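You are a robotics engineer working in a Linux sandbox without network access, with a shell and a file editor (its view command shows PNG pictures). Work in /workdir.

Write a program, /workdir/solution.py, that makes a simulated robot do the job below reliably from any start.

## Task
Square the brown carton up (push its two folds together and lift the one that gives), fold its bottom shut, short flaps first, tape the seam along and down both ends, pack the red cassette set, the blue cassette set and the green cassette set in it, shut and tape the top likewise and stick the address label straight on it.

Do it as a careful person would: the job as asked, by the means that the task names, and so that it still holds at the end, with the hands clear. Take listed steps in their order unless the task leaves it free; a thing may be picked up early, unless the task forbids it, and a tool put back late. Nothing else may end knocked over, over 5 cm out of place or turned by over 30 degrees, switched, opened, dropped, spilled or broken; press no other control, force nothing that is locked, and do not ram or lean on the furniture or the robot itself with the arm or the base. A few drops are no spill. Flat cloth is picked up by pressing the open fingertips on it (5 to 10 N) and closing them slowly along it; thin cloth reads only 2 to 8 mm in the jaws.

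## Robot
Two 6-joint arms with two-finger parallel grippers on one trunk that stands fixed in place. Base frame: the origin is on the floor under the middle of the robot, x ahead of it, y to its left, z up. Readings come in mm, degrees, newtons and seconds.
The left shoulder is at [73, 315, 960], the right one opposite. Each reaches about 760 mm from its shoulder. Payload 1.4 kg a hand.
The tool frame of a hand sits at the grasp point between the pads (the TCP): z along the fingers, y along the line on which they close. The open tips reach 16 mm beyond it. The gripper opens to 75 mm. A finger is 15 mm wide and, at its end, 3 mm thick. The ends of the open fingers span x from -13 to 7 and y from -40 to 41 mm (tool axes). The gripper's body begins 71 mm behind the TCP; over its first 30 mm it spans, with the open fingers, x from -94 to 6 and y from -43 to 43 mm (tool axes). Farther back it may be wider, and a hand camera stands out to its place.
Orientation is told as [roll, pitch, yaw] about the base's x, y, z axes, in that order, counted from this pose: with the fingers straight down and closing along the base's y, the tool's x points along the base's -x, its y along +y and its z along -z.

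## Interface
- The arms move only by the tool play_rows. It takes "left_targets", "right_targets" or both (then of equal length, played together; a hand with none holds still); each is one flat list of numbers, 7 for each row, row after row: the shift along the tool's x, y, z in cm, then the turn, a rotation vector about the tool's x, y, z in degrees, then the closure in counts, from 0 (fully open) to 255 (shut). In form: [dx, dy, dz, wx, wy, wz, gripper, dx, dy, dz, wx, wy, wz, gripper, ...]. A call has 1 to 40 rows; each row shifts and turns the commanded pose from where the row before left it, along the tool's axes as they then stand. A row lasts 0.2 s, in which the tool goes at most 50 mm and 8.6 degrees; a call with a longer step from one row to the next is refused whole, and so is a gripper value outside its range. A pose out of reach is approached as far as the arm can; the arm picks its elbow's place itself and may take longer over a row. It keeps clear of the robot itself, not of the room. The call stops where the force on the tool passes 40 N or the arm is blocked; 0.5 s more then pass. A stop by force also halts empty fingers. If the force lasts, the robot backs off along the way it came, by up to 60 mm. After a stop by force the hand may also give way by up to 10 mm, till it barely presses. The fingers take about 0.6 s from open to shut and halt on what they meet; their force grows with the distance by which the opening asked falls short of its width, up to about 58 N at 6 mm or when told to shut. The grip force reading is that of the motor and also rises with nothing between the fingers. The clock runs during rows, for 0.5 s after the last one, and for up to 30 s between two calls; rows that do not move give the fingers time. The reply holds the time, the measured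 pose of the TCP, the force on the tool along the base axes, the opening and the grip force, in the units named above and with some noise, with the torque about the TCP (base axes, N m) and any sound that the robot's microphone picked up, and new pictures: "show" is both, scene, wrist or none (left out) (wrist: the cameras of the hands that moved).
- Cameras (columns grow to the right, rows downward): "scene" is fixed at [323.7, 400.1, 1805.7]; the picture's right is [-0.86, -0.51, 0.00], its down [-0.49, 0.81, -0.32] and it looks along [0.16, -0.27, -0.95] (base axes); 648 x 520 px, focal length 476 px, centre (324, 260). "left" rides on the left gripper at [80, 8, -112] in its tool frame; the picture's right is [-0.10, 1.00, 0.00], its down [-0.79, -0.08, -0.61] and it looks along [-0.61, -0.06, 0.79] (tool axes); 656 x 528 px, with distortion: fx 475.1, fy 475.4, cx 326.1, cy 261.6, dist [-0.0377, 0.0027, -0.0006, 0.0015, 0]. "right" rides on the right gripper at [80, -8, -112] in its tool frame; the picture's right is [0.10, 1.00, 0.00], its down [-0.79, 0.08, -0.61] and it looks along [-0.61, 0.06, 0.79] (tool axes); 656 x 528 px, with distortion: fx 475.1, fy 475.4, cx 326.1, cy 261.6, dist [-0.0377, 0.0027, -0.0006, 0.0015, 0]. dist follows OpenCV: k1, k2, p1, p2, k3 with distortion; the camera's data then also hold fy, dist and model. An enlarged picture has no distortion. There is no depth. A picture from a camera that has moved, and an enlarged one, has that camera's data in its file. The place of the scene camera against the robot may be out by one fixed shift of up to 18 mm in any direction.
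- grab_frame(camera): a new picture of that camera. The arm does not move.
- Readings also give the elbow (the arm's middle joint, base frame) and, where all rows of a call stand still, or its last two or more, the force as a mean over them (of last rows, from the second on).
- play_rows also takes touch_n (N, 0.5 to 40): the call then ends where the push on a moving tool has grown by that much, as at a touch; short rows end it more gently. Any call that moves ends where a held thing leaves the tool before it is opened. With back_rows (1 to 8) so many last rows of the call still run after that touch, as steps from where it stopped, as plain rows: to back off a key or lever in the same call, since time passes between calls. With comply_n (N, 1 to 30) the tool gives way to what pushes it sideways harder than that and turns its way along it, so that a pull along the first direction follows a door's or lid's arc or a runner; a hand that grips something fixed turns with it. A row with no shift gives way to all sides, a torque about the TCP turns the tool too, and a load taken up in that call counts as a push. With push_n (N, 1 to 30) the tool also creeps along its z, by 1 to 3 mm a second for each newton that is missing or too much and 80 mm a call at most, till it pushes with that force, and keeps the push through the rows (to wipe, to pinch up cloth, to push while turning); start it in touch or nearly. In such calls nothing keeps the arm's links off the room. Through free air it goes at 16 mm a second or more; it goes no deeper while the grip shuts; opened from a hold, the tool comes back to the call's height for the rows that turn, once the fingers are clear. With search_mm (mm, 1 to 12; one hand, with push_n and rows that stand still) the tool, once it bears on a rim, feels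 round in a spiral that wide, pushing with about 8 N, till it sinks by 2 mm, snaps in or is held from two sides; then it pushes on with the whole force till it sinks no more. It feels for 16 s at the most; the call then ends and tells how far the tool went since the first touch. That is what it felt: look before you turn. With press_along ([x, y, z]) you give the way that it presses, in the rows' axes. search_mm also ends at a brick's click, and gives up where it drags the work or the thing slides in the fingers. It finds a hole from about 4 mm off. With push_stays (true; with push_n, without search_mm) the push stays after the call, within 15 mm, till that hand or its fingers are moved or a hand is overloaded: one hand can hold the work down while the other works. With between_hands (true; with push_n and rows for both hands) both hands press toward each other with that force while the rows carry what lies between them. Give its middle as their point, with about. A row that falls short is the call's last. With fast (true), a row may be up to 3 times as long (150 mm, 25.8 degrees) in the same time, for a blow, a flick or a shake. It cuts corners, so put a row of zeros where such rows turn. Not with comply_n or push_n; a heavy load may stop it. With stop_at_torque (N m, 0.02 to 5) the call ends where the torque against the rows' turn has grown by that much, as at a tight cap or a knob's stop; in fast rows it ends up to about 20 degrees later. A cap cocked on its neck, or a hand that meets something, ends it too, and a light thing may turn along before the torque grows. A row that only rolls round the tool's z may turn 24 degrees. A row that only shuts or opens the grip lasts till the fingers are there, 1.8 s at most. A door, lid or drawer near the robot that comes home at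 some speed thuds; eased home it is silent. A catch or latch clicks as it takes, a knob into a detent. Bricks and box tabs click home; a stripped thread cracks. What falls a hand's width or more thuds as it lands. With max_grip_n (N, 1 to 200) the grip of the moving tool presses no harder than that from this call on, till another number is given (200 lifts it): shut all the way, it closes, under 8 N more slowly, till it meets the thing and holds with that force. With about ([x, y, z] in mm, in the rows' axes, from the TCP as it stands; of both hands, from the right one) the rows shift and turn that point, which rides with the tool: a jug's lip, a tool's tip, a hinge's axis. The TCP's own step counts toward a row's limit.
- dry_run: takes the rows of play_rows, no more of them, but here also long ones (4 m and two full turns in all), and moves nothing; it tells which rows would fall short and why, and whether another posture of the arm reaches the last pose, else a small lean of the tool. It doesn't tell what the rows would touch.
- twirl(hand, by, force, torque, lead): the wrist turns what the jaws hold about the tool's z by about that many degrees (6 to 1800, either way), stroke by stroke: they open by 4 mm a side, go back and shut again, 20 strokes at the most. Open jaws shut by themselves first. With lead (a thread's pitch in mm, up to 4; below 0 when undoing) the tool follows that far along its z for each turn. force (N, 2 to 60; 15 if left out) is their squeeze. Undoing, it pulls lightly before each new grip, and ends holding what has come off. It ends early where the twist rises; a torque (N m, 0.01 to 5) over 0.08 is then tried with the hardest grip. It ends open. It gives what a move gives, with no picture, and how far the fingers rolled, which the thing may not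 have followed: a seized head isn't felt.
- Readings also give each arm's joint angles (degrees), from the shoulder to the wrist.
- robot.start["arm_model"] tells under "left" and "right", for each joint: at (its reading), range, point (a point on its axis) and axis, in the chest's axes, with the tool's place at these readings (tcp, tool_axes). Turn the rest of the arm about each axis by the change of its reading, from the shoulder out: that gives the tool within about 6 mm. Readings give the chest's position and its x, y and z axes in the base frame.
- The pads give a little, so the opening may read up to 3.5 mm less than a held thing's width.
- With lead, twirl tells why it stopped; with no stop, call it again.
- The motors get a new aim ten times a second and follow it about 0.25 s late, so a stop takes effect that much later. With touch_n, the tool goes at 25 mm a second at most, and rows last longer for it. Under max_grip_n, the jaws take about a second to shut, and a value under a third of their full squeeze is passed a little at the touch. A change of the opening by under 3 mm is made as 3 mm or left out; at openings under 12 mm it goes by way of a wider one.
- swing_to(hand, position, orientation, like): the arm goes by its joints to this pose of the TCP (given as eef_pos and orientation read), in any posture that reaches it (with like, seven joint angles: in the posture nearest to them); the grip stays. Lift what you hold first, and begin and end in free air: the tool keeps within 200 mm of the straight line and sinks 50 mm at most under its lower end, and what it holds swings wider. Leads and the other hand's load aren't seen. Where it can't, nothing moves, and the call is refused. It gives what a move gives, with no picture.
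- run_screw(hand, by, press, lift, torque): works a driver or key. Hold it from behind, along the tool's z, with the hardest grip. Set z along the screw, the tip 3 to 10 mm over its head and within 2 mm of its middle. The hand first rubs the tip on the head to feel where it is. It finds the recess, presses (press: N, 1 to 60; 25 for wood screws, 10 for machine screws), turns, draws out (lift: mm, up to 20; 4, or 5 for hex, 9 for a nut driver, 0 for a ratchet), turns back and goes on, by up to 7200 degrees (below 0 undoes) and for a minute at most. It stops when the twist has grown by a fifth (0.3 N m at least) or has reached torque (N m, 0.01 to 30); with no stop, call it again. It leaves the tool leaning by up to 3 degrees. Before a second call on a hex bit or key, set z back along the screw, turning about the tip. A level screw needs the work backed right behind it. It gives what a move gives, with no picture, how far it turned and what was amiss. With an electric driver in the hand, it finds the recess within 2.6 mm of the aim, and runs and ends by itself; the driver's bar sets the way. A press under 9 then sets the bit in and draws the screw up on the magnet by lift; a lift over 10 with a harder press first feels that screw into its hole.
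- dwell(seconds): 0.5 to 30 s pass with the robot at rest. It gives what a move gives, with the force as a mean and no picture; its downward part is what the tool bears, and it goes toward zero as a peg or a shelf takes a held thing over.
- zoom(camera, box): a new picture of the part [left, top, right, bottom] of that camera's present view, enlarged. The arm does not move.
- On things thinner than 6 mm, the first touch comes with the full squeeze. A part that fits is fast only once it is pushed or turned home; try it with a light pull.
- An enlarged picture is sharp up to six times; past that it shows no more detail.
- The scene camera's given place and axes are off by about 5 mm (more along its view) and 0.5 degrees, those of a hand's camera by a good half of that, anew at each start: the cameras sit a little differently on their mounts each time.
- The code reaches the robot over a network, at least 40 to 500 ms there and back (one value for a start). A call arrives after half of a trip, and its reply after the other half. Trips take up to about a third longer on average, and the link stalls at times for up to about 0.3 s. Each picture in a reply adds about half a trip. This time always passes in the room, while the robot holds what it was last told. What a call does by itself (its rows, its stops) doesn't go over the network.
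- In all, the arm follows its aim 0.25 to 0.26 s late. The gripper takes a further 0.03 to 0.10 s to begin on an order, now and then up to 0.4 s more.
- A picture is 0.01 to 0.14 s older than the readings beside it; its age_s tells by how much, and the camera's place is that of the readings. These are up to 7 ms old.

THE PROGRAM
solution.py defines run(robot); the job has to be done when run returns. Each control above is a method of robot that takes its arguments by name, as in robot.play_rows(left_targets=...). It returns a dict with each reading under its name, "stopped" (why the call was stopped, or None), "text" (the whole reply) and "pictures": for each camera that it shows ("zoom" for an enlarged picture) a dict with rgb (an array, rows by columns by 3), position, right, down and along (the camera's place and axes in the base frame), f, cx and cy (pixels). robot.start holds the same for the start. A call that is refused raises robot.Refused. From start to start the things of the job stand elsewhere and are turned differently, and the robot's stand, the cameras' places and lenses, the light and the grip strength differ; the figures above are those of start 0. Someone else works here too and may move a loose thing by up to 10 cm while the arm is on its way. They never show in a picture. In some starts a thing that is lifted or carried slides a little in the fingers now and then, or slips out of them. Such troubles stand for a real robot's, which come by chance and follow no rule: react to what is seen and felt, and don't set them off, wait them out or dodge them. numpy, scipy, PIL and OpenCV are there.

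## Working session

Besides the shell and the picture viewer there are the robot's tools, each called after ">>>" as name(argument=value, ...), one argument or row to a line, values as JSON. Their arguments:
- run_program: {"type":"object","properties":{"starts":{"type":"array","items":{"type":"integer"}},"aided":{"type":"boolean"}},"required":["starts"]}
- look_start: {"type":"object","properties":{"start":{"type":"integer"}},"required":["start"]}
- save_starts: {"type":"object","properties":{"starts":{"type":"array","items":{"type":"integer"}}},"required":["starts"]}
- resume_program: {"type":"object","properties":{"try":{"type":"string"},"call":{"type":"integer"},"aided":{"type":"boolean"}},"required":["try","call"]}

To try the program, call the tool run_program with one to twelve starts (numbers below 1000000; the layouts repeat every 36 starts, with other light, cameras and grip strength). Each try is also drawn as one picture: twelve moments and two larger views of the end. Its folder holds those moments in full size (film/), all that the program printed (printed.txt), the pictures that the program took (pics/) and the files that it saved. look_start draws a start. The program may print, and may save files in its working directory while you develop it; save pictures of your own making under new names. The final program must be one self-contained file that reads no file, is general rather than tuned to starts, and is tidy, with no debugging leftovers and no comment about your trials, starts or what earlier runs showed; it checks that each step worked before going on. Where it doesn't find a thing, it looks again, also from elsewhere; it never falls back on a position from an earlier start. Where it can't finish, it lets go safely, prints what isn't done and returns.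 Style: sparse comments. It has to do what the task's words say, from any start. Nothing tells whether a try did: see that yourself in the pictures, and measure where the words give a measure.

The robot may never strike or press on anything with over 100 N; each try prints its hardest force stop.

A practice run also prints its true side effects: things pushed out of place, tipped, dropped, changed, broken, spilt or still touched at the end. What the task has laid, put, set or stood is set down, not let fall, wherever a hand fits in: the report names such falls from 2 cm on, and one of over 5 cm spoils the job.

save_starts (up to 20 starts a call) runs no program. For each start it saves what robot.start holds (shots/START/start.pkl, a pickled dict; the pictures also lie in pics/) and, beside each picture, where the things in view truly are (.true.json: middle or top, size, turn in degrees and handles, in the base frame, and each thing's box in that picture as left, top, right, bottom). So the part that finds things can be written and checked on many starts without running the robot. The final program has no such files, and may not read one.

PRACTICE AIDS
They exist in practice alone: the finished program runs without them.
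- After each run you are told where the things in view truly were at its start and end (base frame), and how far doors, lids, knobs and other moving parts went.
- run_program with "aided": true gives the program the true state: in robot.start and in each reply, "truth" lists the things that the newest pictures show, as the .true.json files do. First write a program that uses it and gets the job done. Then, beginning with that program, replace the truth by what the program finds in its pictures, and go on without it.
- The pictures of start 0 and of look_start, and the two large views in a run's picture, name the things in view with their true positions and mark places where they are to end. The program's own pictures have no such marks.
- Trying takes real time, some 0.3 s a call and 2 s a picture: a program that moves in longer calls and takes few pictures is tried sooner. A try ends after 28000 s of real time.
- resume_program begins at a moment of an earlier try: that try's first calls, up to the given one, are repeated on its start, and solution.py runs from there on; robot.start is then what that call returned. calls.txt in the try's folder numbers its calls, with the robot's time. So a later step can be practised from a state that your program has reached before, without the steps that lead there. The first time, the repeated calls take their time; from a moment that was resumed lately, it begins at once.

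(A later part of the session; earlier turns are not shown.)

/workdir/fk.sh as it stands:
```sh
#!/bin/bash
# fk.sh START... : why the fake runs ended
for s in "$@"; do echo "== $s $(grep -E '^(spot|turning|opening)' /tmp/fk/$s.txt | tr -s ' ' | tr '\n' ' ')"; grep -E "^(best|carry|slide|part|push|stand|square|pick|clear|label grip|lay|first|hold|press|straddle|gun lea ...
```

```bash
cd /workdir; cat src/kin.py src/space.py src/motion.py
```

```text
import itertools
import re

import cv2
import numpy as np
from scipy import linalg, ndimage, sparse
from scipy.optimize import least_squares
from scipy.spatial.transform import Rotation as Rot

X, Y, Z = np.eye(3)
SIDES = ('left', 'right')
OTHER = {'left': 'right', 'right': 'left'}
SIGN = {'left': -1.0, 'right': 1.0}
DOWN = np.diag([-1.0, 1.0, -1.0])
AHEAD = np.array([[0, 0, 1.0], [0, 1, 0], [-1, 0, 0]])
LIMITS = np.array([[-148, 173], [-88, 118], [2, 175], [-88, 88], [2, 178], [-118, 118]], float)
UPPER, FORE, FORE_ANGLE = 264.0, np.hypot(245, 60), np.arctan2(60, 245)
TIP = np.array([0, 0, 16.0])
TABLE = 740.0
STIFFNESS = np.array([360, 400, 400, 14, 13.5, 14])
FLEX = np.array([0, 0.12, 0, 0.42, 0.7, 0.5])
HAND_WEIGHT = 9.0 * Z, np.array([-30, 0, -100.0])
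READ_FOOT = {side: np.array([60, -300 * SIGN[side], 960]) for side in SIDES}
FOOT_AXES = Rot.from_euler('y', -0.55, degrees=True).as_matrix()
# The survey corrects these: where each arm's foot truly is, and the error of each joint's reading.
FOOT = dict(READ_FOOT)
ZERO = {side: np.zeros(6) for side in SIDES}


def vec(*v):
    return np.array(v, float)


def norm(v):
    return np.linalg.norm(v, axis=-1)


def unit(v):
    return np.asarray(v, float) / norm(v)[..., None]


def sin(deg):
    return np.sin(np.radians(deg))


def cos(deg):
    return np.cos(np.radians(deg))


def heading(deg):
    return vec(cos(deg), sin(deg), 0)


def bearing(v):
    return np.degrees(np.arctan2(v[1], v[0]))


def wrap(deg, period=360.0):
    return (deg + period / 2) % period - period / 2


def rot(axis, deg):
    """Rotation matrix, or a stack of them for an array of angles."""
    k = np.cross(np.eye(3), unit(axis))
    deg = np.asarray(deg, float)[..., None, None]
    return np.eye(3) + sin(deg) * k + (1 - cos(deg)) * (k @ k)


def rotvec(R):
    return np.degrees(Rot.from_matrix(R).as_rotvec())


def from_rotvec(w):
    return Rot.from_rotvec(np.radians(w)).as_matrix()


def from_rpy(rpy):
    return Rot.from_euler('xyz', rpy, degrees=True).as_matrix() @ DOWN


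def frame(z, y):
    """Tool axes with the fingers along z, closing as nearly as can be along y."""
    z = unit(z)
    y = unit(y - z * (z @ y))
    return np.column_stack([np.cross(y, z), y, z])


def forward(side, q):
    """TCP, tool axes and the (origin, axes) of upper arm, forearm and wrist, for one or many postures."""
    s, q = SIGN[side], np.moveaxis(np.asarray(q, float), -1, 0)
    R0 = FOOT_AXES @ rot(Z, s * q[0])
    shoulder = FOOT[side] + R0 @ vec(20, 0, 0)
    R1 = R0 @ rot(Y, q[1])
    elbow = shoulder + R1 @ vec(0, 0, UPPER)
    R2 = R1 @ rot(Y, q[2] - 90)
    wrist = elbow + R2 @ vec(245, 0, 60)
    R3 = R2 @ rot(Y, q[3])
    R5 = R3 @ rot(Z, -s * (q[4] - 90)) @ rot(X, s * q[5])
    tcp = wrist + R3 @ vec(74, 0, 0) + R5 @ vec(166.3, 0, -44)
    return tcp, R5 @ AHEAD, ((shoulder, R1), (elbow, R2), (wrist, R3))


def inverse(side, p, R):
    """Joint angles for one or many poses, and the degrees left to the nearest limit."""
    s = SIGN[side]
    x, y, z = np.moveaxis((p - R @ vec(44, 0, 166.3) - FOOT[side]) @ FOOT_AXES, -1, 0)
    azimuth = np.degrees(np.arctan2(y, x))
    M = rot(Z, -azimuth) @ FOOT_AXES.T @ R @ AHEAD.T
    pitch = wrap(np.degrees(np.arctan2(-M[..., 2, 0], M[..., 0, 0])) - 60) + 60
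    yaw = np.degrees(np.arcsin(np.clip(M[..., 1, 0], -1, 1)))
    M = rot(Z, -yaw) @ rot(Y, -pitch) @ M
    roll = np.degrees(np.arctan2(M[..., 2, 1], M[..., 1, 1]))
    r, h = np.hypot(x, y) - 20 - 74 * cos(pitch), z + 74 * sin(pitch)
    d = np.hypot(r, h)
    bend = np.arccos(np.clip((d * d - UPPER ** 2 - FORE ** 2) / (2 * UPPER * FORE), -1, 1))
    lean = np.degrees(np.arctan2(r, h) - np.arctan2(FORE * np.sin(bend), UPPER + FORE * np.cos(bend)))
    elbow = np.degrees(bend + FORE_ANGLE)
    q = np.stack([s * azimuth, lean, elbow, pitch - lean - elbow + 90, 90 - s * yaw, s * roll], -1)
    room = np.minimum(q - ZERO[side] - LIMITS[:, 0], LIMITS[:, 1] + ZERO[side] - q).min(-1)
    return q, np.minimum(room, (UPPER + FORE - d) / 2)


def read_joints(side, p, R):
    """The joints' readings that go with a pose as the robot tells it."""
    return inverse(side, FOOT[side] + FOOT_AXES @ (p - READ_FOOT[side]), FOOT_AXES @ R)[0]


def read_pose(side, q):
    """The pose that the robot tells for these readings of its joints."""
    p, R, _ = forward(side, q)
    return READ_FOOT[side] + (p - FOOT[side]) @ FOOT_AXES, FOOT_AXES.T @ R


def jacobian(side, q):
    """Shift in mm and turn in degrees of the tool for each degree of each joint."""
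    p, R, _ = forward(side, np.vstack([q, q + 0.01 * np.eye(6)]))
    return np.hstack([p[1:] - p[0], rotvec(R[1:] @ R[0].T)]).T / 0.01


def torques(side, q, force, at):
    """The joints' torques with which the tool's point at pushes with force."""
    return jacobian(side, q).T @ np.concatenate([np.degrees(force), np.cross(forward(side, q)[1] @ at, force)]) / 1000


def yielding(side, q, force, at):
    """By how many degrees the soft joints give way under that push."""
    return np.degrees(torques(side, q, force, at) / STIFFNESS)


def droop(side, q, weight=None):
    """What weight bends the joints by beyond their readings."""
    return -FLEX * sum(torques(side, q, *w) for w in (HAND_WEIGHT, weight) if w is not None)


def braced(side, p, R, force, at=TIP):
    """The pose to ask for so that the soft joints hold the tool at (p, R) while its point at pushes with force."""
    q = inverse(side, p, R)[0]
    return forward(side, q + yielding(side, q, force, at))[:2]
# Balls (x, y, z, radius) that cover the arm's links, the hand and one finger.
LINK_BALLS = (
    np.array([(0, 0, z, 42) for z in (70, 135, 200, 264)], float),
    np.array([(x, 0, 60, r) for x, r in ((40, 40), (90, 34), (140, 32), (190, 34), (245, 44))], float),
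    np.array([(40, 0, 0, 34), (74, 0, 38, 34), (74, 0, 62, 32)], float))
HAND_BALLS = np.array([(x, y, -78, 14) for x in (-83, -57, -31, -5) for y in (-31, 0, 31)]
                      + [(-85, 0, -102, 14), (-44, 0, -112, 30), (-44, 0, -140, 30), (-44, 0, -168, 34)]
                      + [(x, 0, -126, 9) for x in (5, 25, 45, 65)] + [(88, 0, -123, 21)], float)
FINGER_BALLS = np.array([(1, 1, 12, 4), (2, 2, -3, 4), (-16, 2, -3, 4), (0, 5, -25, 6), (-16, 5, -25, 6),
                         (-34, 5, -25, 6), (-3, 10, -50, 10), (-27, 10, -50, 10), (-52, 10, -50, 10),
                         (-84, 10, -61, 10)], float)
FINGER_HULL = np.array([(6, 1.5, 14, 1), (-5, 1.5, 14, 1)] + [(x, y, -70, 1) for x in (6, -94) for y in (0, 22)], float)


class Block:
    """A box with its middle, its axes and its full size."""

    def __init__(self, middle, axes, size):
        self.middle, self.size = np.array(middle, float), np.array(size, float)
        self.axes = rot(Z, axes) if np.isscalar(axes) else axes

    def distance(self, points):
        d = np.abs((points - self.middle) @ self.axes) - self.size / 2
        return norm(np.maximum(d, 0)) + np.minimum(d.max(-1), 0)


def place_balls(balls, p, R):
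    centres = p[..., None, :] + balls[:, :3] @ np.swapaxes(R, -1, -2)
    return np.concatenate([centres, np.broadcast_to(balls[:, 3:], centres.shape[:-1] + (1,))], -1)


def arm_balls(side, q, width, load=None, tips=True):
    """Balls round the arm in postures q; without tips the finger ends are left out."""
    p, R, links = forward(side, q)
    finger = FINGER_BALLS[0 if tips else 3:] + vec(0, width / 2, 0, 0)
    hand = [HAND_BALLS, finger, finger * vec(1, -1, 1, 1)] + ([] if load is None else [load])
    parts = [place_balls(b, *link) for b, link in zip(LINK_BALLS, links)]
    return np.concatenate(parts + [place_balls(np.concatenate(hand), p, R)], -2)


def arm_solids(side, q, width, load=None):
    """Groups of balls whose hulls cover the arm, for what it hides from a camera."""
    p, R, links = forward(side, q)
    finger = FINGER_HULL + vec(0, width / 2, 0, 0)
    hand = [HAND_BALLS[:13], HAND_BALLS[13:16], HAND_BALLS[16:], finger, finger * vec(1, -1, 1, 1)] + ([] if load is None else [load])
    return [place_balls(b, *link) for b, link in zip(LINK_BALLS, links)] + [place_balls(b, p, R) for b in hand]


def outline(block, spacing=20.0):
    """Points round a block at its middle height, as balls without size."""
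    corners = block.size[:2] / 2 * np.array([(1, 1), (-1, 1), (-1, -1), (1, -1), (1, 1)])
    rim = np.concatenate([np.linspace(p, q, int(norm(q - p) / spacing) + 1, False) for p, q in zip(corners, corners[1:])])
    return np.pad(block.middle + rim @ block.axes[:, :2].T, ((0, 0), (0, 1)))


def gap(balls, blocks):
    """The least distance between the balls and the blocks."""
    least = np.full(balls.shape[:-2], 1e3)
    for block in blocks:
        least = np.minimum(least, (block.distance(balls[..., :3]) - balls[..., 3]).min(-1))
    return least


def gap_between(a, b):
    """The least distance between two arms; the robot wants more room round the links than round the hands."""
    ra, rb = (c[..., 3] + 9 * (np.arange(c.shape[-2]) < 12) for c in (a, b))
    return (norm(a[..., :, None, :3] - b[..., None, :, :3]) - ra[..., :, None] - rb[..., None, :]).min((-1, -2))


TABLE_TOP = Block((600, 0, TABLE - 50), 0, (1200, 2400, 100))
ROBOT_BODY = [Block((0, 0, 870), 0, (330, 900, 50)), Block((0, 0, 1200), 0, (70, 70, 700)),
              Block((0, 0, 1620), 0, (260, 420, 220))]


def hand(azimuth, tilt, roll=0.0):
    """Tool axes: fingers lean from straight down toward azimuth, then the hand rolls about them."""
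    return rot(Z, azimuth) @ rot(Y, -np.asarray(tilt, float)) @ DOWN @ rot(Z, roll)


def hands(azimuths, tilts, rolls):
    return hand(*np.array(list(itertools.product(azimuths, tilts, rolls)), float).T)


def easel(foot, yaw, width=425.0):
    """The leaning leaflet and its stand; foot is the middle of its lower edge, which runs along yaw."""
    back = np.cross(heading(yaw), Z)
    back *= np.sign(back[0])
    axes = frame(Z * cos(30) + back * sin(30), back)
    return Block(vec(*foot[:2], TABLE) + axes @ vec(0, 60, 140), axes, (width, 125, 325))
class Trouble(Exception):
    """A step did not work."""


class Blocked(Trouble):
    """An arm was stopped on its way."""


class Slipped(Trouble):
    """A held thing has left the fingers."""


def glide(a, b, speed=30.0, turn=6.0, about=None, steps=None):
    """Poses along the straight way from pose a to pose b; about is the tool point that goes straight."""
    about = np.zeros(3) if about is None else about
    w = rotvec(a[1].T @ b[1])
    pa, pb = a[0] + a[1] @ about, b[0] + b[1] @ about
    far = max(np.linalg.norm(pb - pa), np.linalg.norm(b[0] - a[0]))
    n = steps or int(max(1, np.ceil(far / speed), np.ceil(np.linalg.norm(w) / turn)))
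    path = []
    for t in np.arange(1, n + 1) / n:
        R = a[1] @ from_rotvec(w * t)
        path.append((pa + (pb - pa) * t - R @ about, R))
    return path


def through(stops, speed=30.0, turn=6.0, about=None):
    return [pose for ends in zip(stops, stops[1:]) for pose in glide(*ends, speed, turn, about)]


def holding(pose, grip):
    return pose[0] + pose[1] @ grip[0], pose[1] @ grip[1]


def repeated(Rs, count):
    return np.repeat(Rs[:, None], count, 1)


def first_good(options, tests, enough):
    """The first option that scores enough in all the tests, else the one that does best; and its score."""
    chosen, best = None, -np.inf
    for option in options:
        score = enough
        for test in tests:
            if score > best:
                score = min(score, test(option))
        if score > best:
            chosen, best = option, score
        if best >= enough:
            break
    return chosen, best


def counts(width):
    return int(np.clip(255 * (1 - width / 75), 0, 255))


class Arms:
    """Keeps the commanded poses of both hands and plays paths on them."""

    def __init__(self, robot):
        self.robot = robot
        self.reply = robot.start
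        self.trim = {s: np.zeros(6) for s in SIDES}
        self.weight = {s: None for s in SIDES}
        self.aim = {s: self.pose(s) for s in SIDES}
        self.command = {s: self.told(s) for s in SIDES}
        self.closure = {s: 0 if self.opening(s) > 70 else 255 for s in SIDES}
        self.load = {s: None for s in SIDES}
        self.random = np.random.default_rng(0)
        self.heard = []

    def resume(self):
        """Takes the hands' aims from where they are."""
        self.aim = {s: self.pose(s) for s in SIDES}

    def told(self, side):
        return np.array(self.reply[side + '_eef_pos']), from_rpy(self.reply[side + '_orientation'])

    def joints(self, side):
        """The true angles of the joints."""
        q = read_joints(side, *self.told(side)) + ZERO[side]
        return q + droop(side, q, self.weight[side])

    def pose(self, side):
        return forward(side, self.joints(side))[:2]

    def opening(self, side):
        return self.reply[side + '_opening']

    def force(self, side):
        return np.array(self.reply.get(side + '_mean force', self.reply[side + '_wrist_force']))

    def borne(self, side, p, R, *closure):
        """The pose to ask for so that the hand with its load comes to (p, R)."""
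        q = inverse(side, p, R)[0]
        sag = 0 if self.weight[side] is None else yielding(side, q, *self.weight[side])
        return *read_pose(side, q - droop(side, q, self.weight[side]) - ZERO[side] + sag + self.trim[side]), *closure

    def rows(self, side, path):
        p0, R0 = self.command[side]
        rows = []
        for p, R, *closure in path:
            if closure:
                self.closure[side] = closure[0]
            rows += [*(R0.T @ (p - p0) / 10), *rotvec(R0.T @ R), self.closure[side]]
            p0, R0 = p, R
        return [float(v) for v in rows]

    def refine(self, paths):
        """Splits the steps that are too long for one row."""
        fine, last = {s: [] for s in paths}, dict(self.command)
        for row in zip(*paths.values()):
            steps = max(len(glide(last[s], pose, 48, 8.3)) for s, pose in zip(paths, row))
            for s, pose in zip(paths, row):
                fine[s] += glide(last[s], pose, steps=steps)[:-1] + [pose]
                last[s] = pose
        return fine

    def play(self, paths, **options):
        """Plays {side: poses} together; returns why it stopped early, or None."""
        count = max(len(p) for p in paths.values())
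        paths = {s: list(p) + [p[-1] if p else self.aim[s]] * (count - len(p)) for s, p in paths.items()}
        fine = self.refine({s: [self.borne(s, *pose) for pose in p] for s, p in paths.items()})
        self.heard = []
        for first in range(0, len(next(iter(fine.values()))), 40):
            part = {s: p[first:first + 40] for s, p in fine.items()}
            targets = {s + '_targets': self.rows(s, p) for s, p in part.items()}
            self.reply = self.robot.play_rows(**targets, **options)
            self.heard += re.findall(r'\w+', ' '.join(re.findall('heard:(.*)', self.reply['text'])))
            short = re.findall(r'short by ([\d.]+) mm and ([\d.]+) degrees', self.reply['text'])
            amiss = 'would meet' in self.reply['text'] or any(float(far) > 6 or float(turn) > 3 for far, turn in short)
            stopped = self.reply['stopped'] or (amiss and 'out of reach')
            for s, p in part.items():
                self.command[s] = self.told(s) if stopped else p[-1][:2]
                self.aim[s] = self.pose(s) if stopped else paths[s][-1][:2]
            if self.reply['stopped']:
                self.command = {s: self.told(s) for s in SIDES}
            if 'out of reach' in self.reply['text']: note('REACH', self.reply['text'].partition('out of reach')[2][:260].replace('\n', ' '))
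            if stopped:
                note('STOP', self.reply['time'], self.reply['stopped'])
                if 'left the tool' in stopped:
                    raise Slipped('a thing keeps slipping out of the fingers')
                return stopped
        return None

    def follow(self, side, path, **options):
        """Plays a path through free air, and makes up for it if the arm then stands off its aim."""
        self.trim[side] = np.zeros(6)
        stopped = self.play({side: path}, **options)
        if not stopped and np.abs(self.posture(side) - self.joints(side)).max() > (1.6 if self.weight[side] is None else 4):
            note('resync', side, self.posture(side) - self.joints(side))
            self.command[side] = self.borne(side, *self.pose(side))
            stopped = self.play({side: path[-1:] * 2})
        return stopped

    def level(self, side):
        """In free air: trims the joints until they read as they are meant to."""
        for _ in range(2):
            self.trim[side] = self.trim[side] + self.posture(side) - self.joints(side)
            self.play({side: [self.aim[side]] * 2})

    def move(self, side, p, R=None, speed=30.0, turn=6.0, about=None, rest=0, **options):
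        goal = (np.array(p, float), self.aim[side][1] if R is None else R)
        return self.play({side: glide(self.aim[side], goal, speed, turn, about) + [goal] * rest}, **options)

    def shift(self, side, d, **options):
        return self.move(side, self.aim[side][0] + d, **options)

    def grip(self, side, width, **options):
        self.closure[side] = counts(width)
        self.play({side: [self.aim[side]]}, **options)
        return self.opening(side)

    def hold(self, side, balls, weight=0.0, at=None):
        """Notes what the hand carries: balls round it, and its weight and where that acts, in the tool's axes."""
        self.load[side], self.weight[side] = balls, (Z * weight, at) if weight else None

    def posture(self, side):
        return inverse(side, *self.aim[side])[0]

    def width(self, side):
        return max(self.opening(side), 75 * (1 - self.closure[side] / 255))

    def balls(self, side):
        return arm_balls(side, self.posture(side), self.width(side), self.load[side])

    def clearance(self, side, q, blocks, other=True):
        balls = arm_balls(side, q, self.width(side), self.load[side])
        clear = np.minimum(gap(balls, blocks), gap(balls[..., 4:, :], ROBOT_BODY))
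        return np.minimum(clear, gap_between(balls, self.balls(OTHER[side]))) if other else clear

    def route(self, side, goal, blocks, margin=25.0):
        """Postures from here to the goal between which the joints can turn evenly without a knock."""
        start = self.posture(side)
        ends = np.clip(self.clearance(side, np.array([start, goal]), blocks) - 3, -50, margin)
        tcp = forward(side, np.array([start, goal]))[0]

        def free(a, b):
            q = np.linspace(a, b, int(np.abs(a - b).max() / 2.5) + 2)
            p = forward(side, q)[0]
            need = np.minimum(margin, (ends + 0.2 * norm(p[:, None] - tcp)).min(-1))
            return (self.clearance(side, q, blocks) >= need).all()

        if free(start, goal):
            return [start, goal]
        trees = [[start]], [[goal]]
        for pose, tree in zip((self.aim[side], forward(side, goal)), trees):
            for d in (Z * 60, Z * 150, pose[1][:, 2] * -80, pose[1][:, 2] * -80 + Z * 80):
                q, room = inverse(side, pose[0] + d, pose[1])
                if room > 1 and free(tree[0][0], q):
                    tree.append([tree[0][0], q])
        pairs = sorted(itertools.product(*trees), key=lambda t: len(t[0]) + len(t[1]))
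        for a, b in pairs:
            if free(a[-1], b[-1]):
                return a + b[::-1]
        for attempt in range(400):
            q = (start + goal) / 2 + vec(0, -20, -10, 0, 0, 0) + self.random.normal(0, 12 + attempt / 10, 6)
            q = np.clip(q, LIMITS[:, 0] + 8, LIMITS[:, 1] - 8)
            q[2] = max(q[2], 35)
            if self.clearance(side, q, blocks) < margin or norm(inverse(side, *forward(side, q)[:2])[0] - q) > 1:
                continue
            reached = []
            for tree in trees:
                branch = next((b for b in tree[:12] if free(b[-1], q)), None)
                if branch is not None:
                    reached.append(branch)
                    tree.append(branch + [q])
            if len(reached) == 2:
                return reached[0] + [q] + reached[1][::-1]
        raise Trouble(f'no free way for the {side} arm')

    def travel_path(self, side, p, R, blocks, speed=42.0, turn=7.5, margin=25.0):
        goal, room = inverse(side, np.array(p, float), R)
        if room < 0 or self.clearance(side, goal, blocks) < -3:
            raise Trouble(f'the {side} arm cannot get to its place')
        stops = self.route(side, goal, blocks, margin)
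        q = np.concatenate([np.linspace(a, b, 60) for a, b in zip(stops, stops[1:])])
        ps, Rs, _ = forward(side, q)
        cost = np.maximum.reduce([norm(np.diff(ps, axis=0)) / speed, np.abs(np.diff(q, axis=0)).max(-1) / 12,
                                  norm(rotvec(np.swapaxes(Rs[:-1], 1, 2) @ Rs[1:])) / turn])
        cost = np.concatenate([[0], np.cumsum(cost + 1e-6)])
        at = np.linspace(0, cost[-1], int(cost[-1]) + 2)[1:]
        at = np.insert(at, -1, at[-1] - 0.3 * at[0])
        return list(zip(*forward(side, np.column_stack([np.interp(at, cost, j) for j in q.T]))[:2]))

    def travel(self, side, p, R, blocks, speed=42.0, turn=7.5, margin=25.0, **options):
        return self.follow(side, self.travel_path(side, p, R, blocks, speed, turn, margin), **options)

    def reach(self, side, p, R, blocks):
        """Travels to a pose, with the other arm parked if it is in the way."""
        try:
            path = self.travel_path(side, p, R, blocks)
        except Trouble:
            self.park(OTHER[side], blocks)
            path = self.travel_path(side, p, R, blocks)
        return self.follow(side, path)

    def score(self, side, p, R, width, blocks, touched=(), other=True, load=None):
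        """How good paths (last but one axis of p) are: joint room and clearance, capped where ample."""
        q, room = inverse(side, p, R)
        score = np.minimum(room.min(-1), 15) - 30 * (np.abs(np.diff(q, axis=-2)) > 120).any((-1, -2))
        for part in np.array_split(np.flatnonzero(score > 0), 1 + room.size // 400):
            balls = arm_balls(side, q[part], width, load)
            clear = np.minimum(gap(balls, blocks), gap(balls[..., 4:, :], ROBOT_BODY))
            clear = np.minimum(clear, gap(arm_balls(side, q[part], width, tips=False), touched) + 6)
            if other:
                clear = np.minimum(clear, gap_between(balls, self.balls(OTHER[side])) - 4)
            score[part] = np.minimum(score[part], clear.min(-1) * 0.75)
        return score

    def pair(self, plans, widths=(0, 0), count=30):
        """Of each hand's (scores, positions, axes), the best two paths on which the arms stay apart, and their score."""
        tops = [np.argsort(-plans[s][0])[:count] for s in SIDES]
        moments = np.unique(np.r_[1, np.linspace(0, plans['left'][1].shape[1] - 1, 7)].astype(int))
        left, right = (arm_balls(s, inverse(s, *(x[top][:, moments] for x in plans[s][1:]))[0], width)
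                       for s, top, width in zip(SIDES, tops, widths))
        apart = np.array([gap_between(balls, right).min(-1) for balls in left])
        scores = [plans[s][0][top] for s, top in zip(SIDES, tops)]
        total = np.minimum(np.minimum.outer(*scores), (apart - 6) / 2)
        best = np.unravel_index(np.argmax(total + 0.05 * np.add.outer(*scores)), total.shape)
        return total[best], {s: (plans[s][1][top[i]], plans[s][2][top[i]]) for s, top, i in zip(SIDES, tops, best)}

    def lag(self, side, at=TIP):
        (p, R), (aim, axes) = self.pose(side), self.aim[side]
        return aim + axes @ at - p - R @ at

    def feel(self, side, way, far, step=5.0, at=TIP):
        """Creeps along way until the tool's point at stays behind; returns where that point is, or None."""
        free = self.lag(side, at) @ way
        for _ in range(int(np.ceil(far / step))):
            self.shift(side, way * step, speed=step / 2)
            if self.reply['stopped'] or self.lag(side, at) @ way - free > 2.5:
                p, R = self.pose(side)
                return p + R @ at
        return None

    def park(self, side, blocks):
        self.travel(side, *forward(side, vec(-40, -5, 88, 75, 90, 0))[:2], blocks)

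    def point(self, side, at=TIP):
        p, R = self.pose(side)
        return p + R @ at

    def settle(self, side, goal, at=TIP, within=0.8, mask=1.0):
        """Corrects the command until the tool's point at reads as goal."""
        for _ in range(4):
            miss = (goal - self.point(side, at)) * mask
            if norm(miss) < within:
                break
            self.shift(side, miss * min(1.0, 8 / norm(miss)), speed=4)

    def travel_both(self, goals, widths, blocks):
        """Brings both hands to their goals, one after the other, in an order that leaves room."""
        self.closure = {s: counts(width) for s, width in zip(SIDES, widths)}
        if any(self.opening(s) > width + 10 for s, width in zip(SIDES, widths)):
            self.play({s: [self.aim[s]] for s in SIDES})
        for first in (*SIDES, None):
            if first is None:
                first = 'left'
                self.park('right', blocks)
            home = self.aim[first]
            try:
                path = self.travel_path(first, *goals[first], blocks)
                self.aim[first] = goals[first]
                self.travel_path(OTHER[first], *goals[OTHER[first]], blocks)
            except Trouble:
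                continue
            finally:
                self.aim[first] = home
            self.follow(first, path)
            return self.travel(OTHER[first], *goals[OTHER[first]], blocks)
        raise Trouble('the arms cannot both get to their places')
```

```bash
cd /workdir; N=6 ./fk.sh 2 20; tail -30 /tmp/fk/2.txt | cut -c1-220; cat src/main.py src/bench.py
```

```text
== 2 spot 8 [485. -10. -30.] turning (435 40 7) 5 opening [460. 160. -90.] 7 
>> 2 make room
clear blue (blue red) 792 381 381
pick blue 1 0 [ 0.  0. 26.] [ 0.  0. -1.] 14.6 [264.5 420. ]
clear red (red) 792 368 368
pick red 0 0 [ 0.  0. 26.] [ 0.  0. -1.] 15.0 [424.5 480. ]
slide 13.5 [338.6  61.2 -83.5] [460. 160. -90.]
run make_room bring_carton slide travel_both 
== 20 spot 8 [470. -50. -40.] turning (435 40 7) 5 opening [440. 135. -75.] 7 spot 8 [500. -10. -25.] 
press 9.5 [-22.7  66.9  62.3] [[ 0.2  -0.74  0.64] [-0.97 -0.26 -0.  ] [ 0.17 -0.62 -0.77]]
gun lean 8 8.3
>> 12 stick the label on
label grip (60 0 -1) 6
label grip (60 0 -1) 6
lay 8.0 [462.8 -19.2 938.2] [ 0.75 -0.35 -0.56]
reach park travel travel_path route 
>> 1 find room to work
spot 8 [485. -10. -30.]
turning (435 40 7) 5
opening [460. 160. -90.] 7
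>> 2 make room
bring [338.6  61.2 -83.5] [460. 160. -90.] False 15
clear blue (blue red) 792 381 381
pick blue 1 0 [ 0.  0. 26.] [ 0.  0. -1.] 14.6 [264.5 420. ]
put [0.07 0.03 0.03] 36 0.1
clear red (red) 792 368 368
pick red 0 0 [ 0.  0. 26.] [ 0.  0. -1.] 15.0 [424.5 480. ]
put [0.02 0.01 0.02] 36 0.1
slide 13.5 [338.6  61.2 -83.5] [460. 160. -90.]
Traceback (most recent call last):
  File "/workdir/solution.py", line 2725, in run
    note('>>',i,name); step(b); save(b,i)
                       ~~~~^^^
  File "/workdir/solution.py", line 1680, in make_room
    bring_carton(b)
    ~~~~~~~~~~~~^^^
  File "/workdir/solution.py", line 1587, in bring_carton
    slide(b, track[np.abs(track[:, 2] - track[0, 2]) <= 62])
    ~~~~~^^^^^^^^^^^^^^^^^^^^^^^^^^^^^^^^^^^^^^^^^^^^^^^^^^^
  File "/workdir/solution.py", line 1541, in slide
    a.travel_both({s: (ps[0] + Z * (20 + height), Rs[0]) for s, (ps, Rs) in plans.items()}, (0, 0), b.blocks())
    ~~~~~~~~~~~~~^^^^^^^^^^^^^^^^^^^^^^^^^^^^^^^^^^^^^^^^^^^^^^^^^^^^^^^^^^^^^^^^^^^^^^^^^^^^^^^^^^^^^^^^^^^^^^
  File "/workdir/solution.py", line 1037, in travel_both
    raise Trouble('the arms cannot both get to their places')
Trouble: the arms cannot both get to their places

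def work_spot(b, height, under):
    """Where the standing carton is best folded and taped."""
    a, blocks = b.a, b.blocks('carton', *ORDER)
    places = sorted(itertools.product(range(410, 561, 15), range(-150, 101, 20), range(-55, -14, 5)),
                    key=lambda p: norm(vec(p[0] - 485, p[1] + 50, (p[2] + 40) * 4)))

    def room(box):
        rim = outline(Block((*box.middle[:2], TABLE + 30), box.axes, box.body().size))
        return min(inside(b.table, rim).min() - 10, gap(rim, blocks[1:]) - 25)

    spot, score = first_good((Carton((x, y, TABLE + height), yaw, under=[under] * 4) for x, y, yaw in places),
                             (room, lambda box: taping_plan(a, box, b.blocks('carton', 'gun', *ORDER))[0], lambda box: first_plan(a, box, blocks)[0] + 4,
                              lambda box: straddle_plan(a, box, blocks)[0] + 1, lambda box: pressing_plan(a, box, blocks)[0] + 1,
                              lambda box: squaring_plan(a, box.but(shear=72), box, 140, blocks)[0] + 3 if under == 0 else 8), 8)
    note('spot', score, place_of(spot))
    return spot


def plan_work(b):
    b.spot, b.turning = work_spot(b, 119, 0), turning_place(b)
    b.opening = opening_place(b)


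def shut_top(b):
    b.spot = work_spot(b, 50, 90)
    shut(b)


STEPS = (('find the things', Bench.take_stock), ('find room to work', plan_work), ('make room', make_room),
         ('open the carton', open_carton), ('stand it up', stand_up), ('square it', square), ('fold the bottom shut', shut),
         ('tape the bottom', tape), ('turn it over', turn_over), ('pack it', pack), ('fold the top shut', shut_top),
         ('tape the top', tape), ('stick the label on', stick_label))


def let_go(b):
    """Sets down what the hands hold, takes them off the carton and parks them."""
    a = b.a
    for side in SIDES:
        if side == 'right' and a.weight[side] is not None:
            a.shift(side, Z * 60)
            put_gun_back(b)
        if a.load[side] is not None:
            a.feel(side, -Z, 220)
            a.hold(side, None)
        a.move(side, *a.pose(side))
        if a.point(side)[2] < TABLE + 250:
            a.grip(side, min(75, a.opening(side) + 12))
            a.shift(side, Z * 20 - a.aim[side][1][:, 2] * 60, speed=12)
    for side in SIDES:
        a.park(side, b.blocks())


def look_again(b):
    if b.box is not None and is_lying(b.box):
        see_lying(b, b.box.shear, 2, 30, 60)
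    elif b.box is not None:
        b.see_box((12, 6, 4, 10))


def attempt(b, *actions):
    """Does the actions in turn; returns what went wrong, or None."""
    try:
        for action in actions:
            action(b)
    except (Trouble, b.a.robot.Refused) as trouble:
        note('TROUBLE', repr(trouble), ' '.join(f.name for f in traceback.extract_tb(trouble.__traceback__)[1:]))
        return trouble
    return None


def run(robot):
    b = Bench(robot)
    for i, (_, step) in enumerate(STEPS):
        trouble = attempt(b, step)
        for last in (False, False, True):
            if trouble is None:
                break
            attempt(b, let_go)
            if last:
                print(f'Stopped because {trouble}. Not done: ' + '; '.join(name for name, _ in STEPS[i:]))
                return
            trouble = attempt(b, look_again, step)
    print('The carton is packed, taped and labelled.')
ORDER = ('red', 'blue', 'green')
SIGHTS = ((0, 50, 430), (25, 68, 520), (-25, 38, 480), (0, 78, 600))


class Bench:
    """The robot and what it knows of the things on the table."""

    def __init__(self, robot):
        self.a = Arms(robot)
        self.e = Eyes(self.a)
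        self.things, self.packed = {}, []
        self.table = self.box = self.gun = self.label = self.opening = self.spot = self.turning = None

    def blocks(self, *without):
        return [TABLE_TOP] + [block for name, block in self.things.items() if not name.startswith(without)]

    def solids(self, *without):
        """What may stand between a camera and a thing."""
        return [Block(b.middle, b.axes, b.size * 0.85) for b in self.blocks(*without)[1:]]

    def set_box(self, box):
        self.box, self.things['carton'] = box, box.body()

    def set_gun(self, pose):
        self.gun = pose
        for name, middle, size in (('gun', (66, 0, 29), (178, 128, 58)), ('gun handle', (-88, -20, 25), (136, 34, 50))):
            self.things[name] = Block(vec(*pose[:2], TABLE) + rot(Z, pose[2]) @ middle, pose[2], size)

    def set_label(self, pose):
        middle = vec(*pose[:2], TABLE + 38) + 14 * heading(pose[2] + 90)
        self.label, self.things['feeder'] = pose, Block(middle, pose[2], (122, 144, 76))

    def views(self, target, sides=SIDES, sight=SIGHTS[0], size=420.0):
        turn, dip, distance = sight
        for side in sides:
            self.e.aim(side, target, self.blocks(), bearing(target - FOOT[side]) + (10 + turn) * SIGN[side], dip, distance)
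        return [self.e.hand(side) for side in sides] + [self.e.scene(target, size)]

    def search(self, name, find, target, sides=SIDES):
        """Looks toward the target from one place after another until find makes the thing out."""
        for turn, sight in enumerate(SIGHTS):
            found = find(self.views(target, sides, sight, 420 + 150 * turn))
            if found is not None:
                return found
        raise Trouble(f'the {name} is not to be seen')

    def find_box(self, views, guesses, loose):
        """The opened carton, in the likeliest of the guessed states, and how far it seems to stand over the table.

        loose tells how far its place, its turn, its shear and its flaps may be out."""
        others, found = self.solids('carton'), []
        for anywhere, guess in itertools.product((False, True), guesses):
            if found and (found[-1][0] > 0.9 or anywhere and guess is guesses[0] and max(f[0] for f in found) > 0.72):
                break
            for box in elsewhere(views, guess, others) if anywhere else [guess]:
                model = lambda k: box.but(middle=box.middle + k[:3], axes=rot(Z, k[3]) @ box.axes, shear=box.shear + k[4], folds=box.folds + k[5:])
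                sigma = np.r_[loose[0], loose[0], 3, loose[1:3], np.where(box.folds == 90, 0.1, loose[3])]
                k, support, _ = fit(lambda k: model(k).plates(), np.zeros(9), sigma, views, 'card', others, 10)
                found.append((support, model(k * (np.arange(9) != 2)), k[2]))
        support, box, lift = max(found, key=lambda f: f[0])
        note('  lift', lift, [f[0] * 100 for f in found])
        return (box, lift) if support > 0.66 else None

    def see_box(self, loose=(6, 3, 0.5, 3), guesses=()):
        """Finds the carton again, as it was last or as in one of the guesses."""
        box, lift = self.search('carton', lambda views: self.find_box(views, [self.box, *guesses], loose), self.box.middle)
        self.e.shift(-0.6 * lift * Z, [self.e.whole])
        self.set_box(box)
        spy(self, 'seen')
        return box

    def box_moved(self, sides=SIDES):
        """With hands about to touch the carton: whether it is no longer where it was seen. If so, they back off."""
        a, box = self.a, self.box
        views = [self.e.hand(s) for s in sides] + [self.e.scene(box.middle, 520)]
        model = lambda k: box.but(middle=box.middle + k[:3], axes=rot(Z, k[3]) @ box.axes).plates()
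        off, support, length = fit(model, (0, 0, 0, 0), (4, 4, 2, 1.5), views, 'card', self.solids('carton'), 10)
        note('moved?', off, support * 100, length)
        moved = length > 100 and (support < 0.5 or norm(off * (1, 1, 0, 1)) > 8)
        if moved:
            a.play({s: glide(a.aim[s], (a.aim[s][0] + Z * 40, a.aim[s][1])) for s in sides})
        return moved

    def take_stock(self):
        views, marks = self.e.survey()
        self.table, self.things['leaflet'] = find_table(views), find_leaflet(marks)
        behind, room = self.solids(), Block((600, 0, TABLE), 0, (1200, 2400, 190))

        def found(name, find):
            for x, y in ((350, 300), (350, -300), (550, 450), (550, -450), (450, 0), (450, 0)):
                pose = find()
                if pose is not None:
                    return pose
                side = 'left' if y >= 0 else 'right'
                views.append(self.e.look(side, vec(x, y, TABLE), self.blocks() + [room], 0, 75, 560))
            raise Trouble(f'the {name} is not to be seen')

        flat = found('carton', lambda: find_flat(views, behind))
        self.set_gun(found('tape gun', lambda: find_gun(views, behind)))
        sets = [found(f'{c} cassette set', lambda: find_cassette(views, c, behind, self.blocks())) for c in ORDER]
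        self.e.shift(-Z * np.mean([flat[3], np.median(sets, 0)[3] - 1]), views)
        self.set_box(lying(*flat[:3]))
        self.set_label(found('label', lambda: find_label(views, self.table, behind)))
        self.things.update({c: cassette(*pose[:3]) for c, pose in zip(ORDER, sets)})
```

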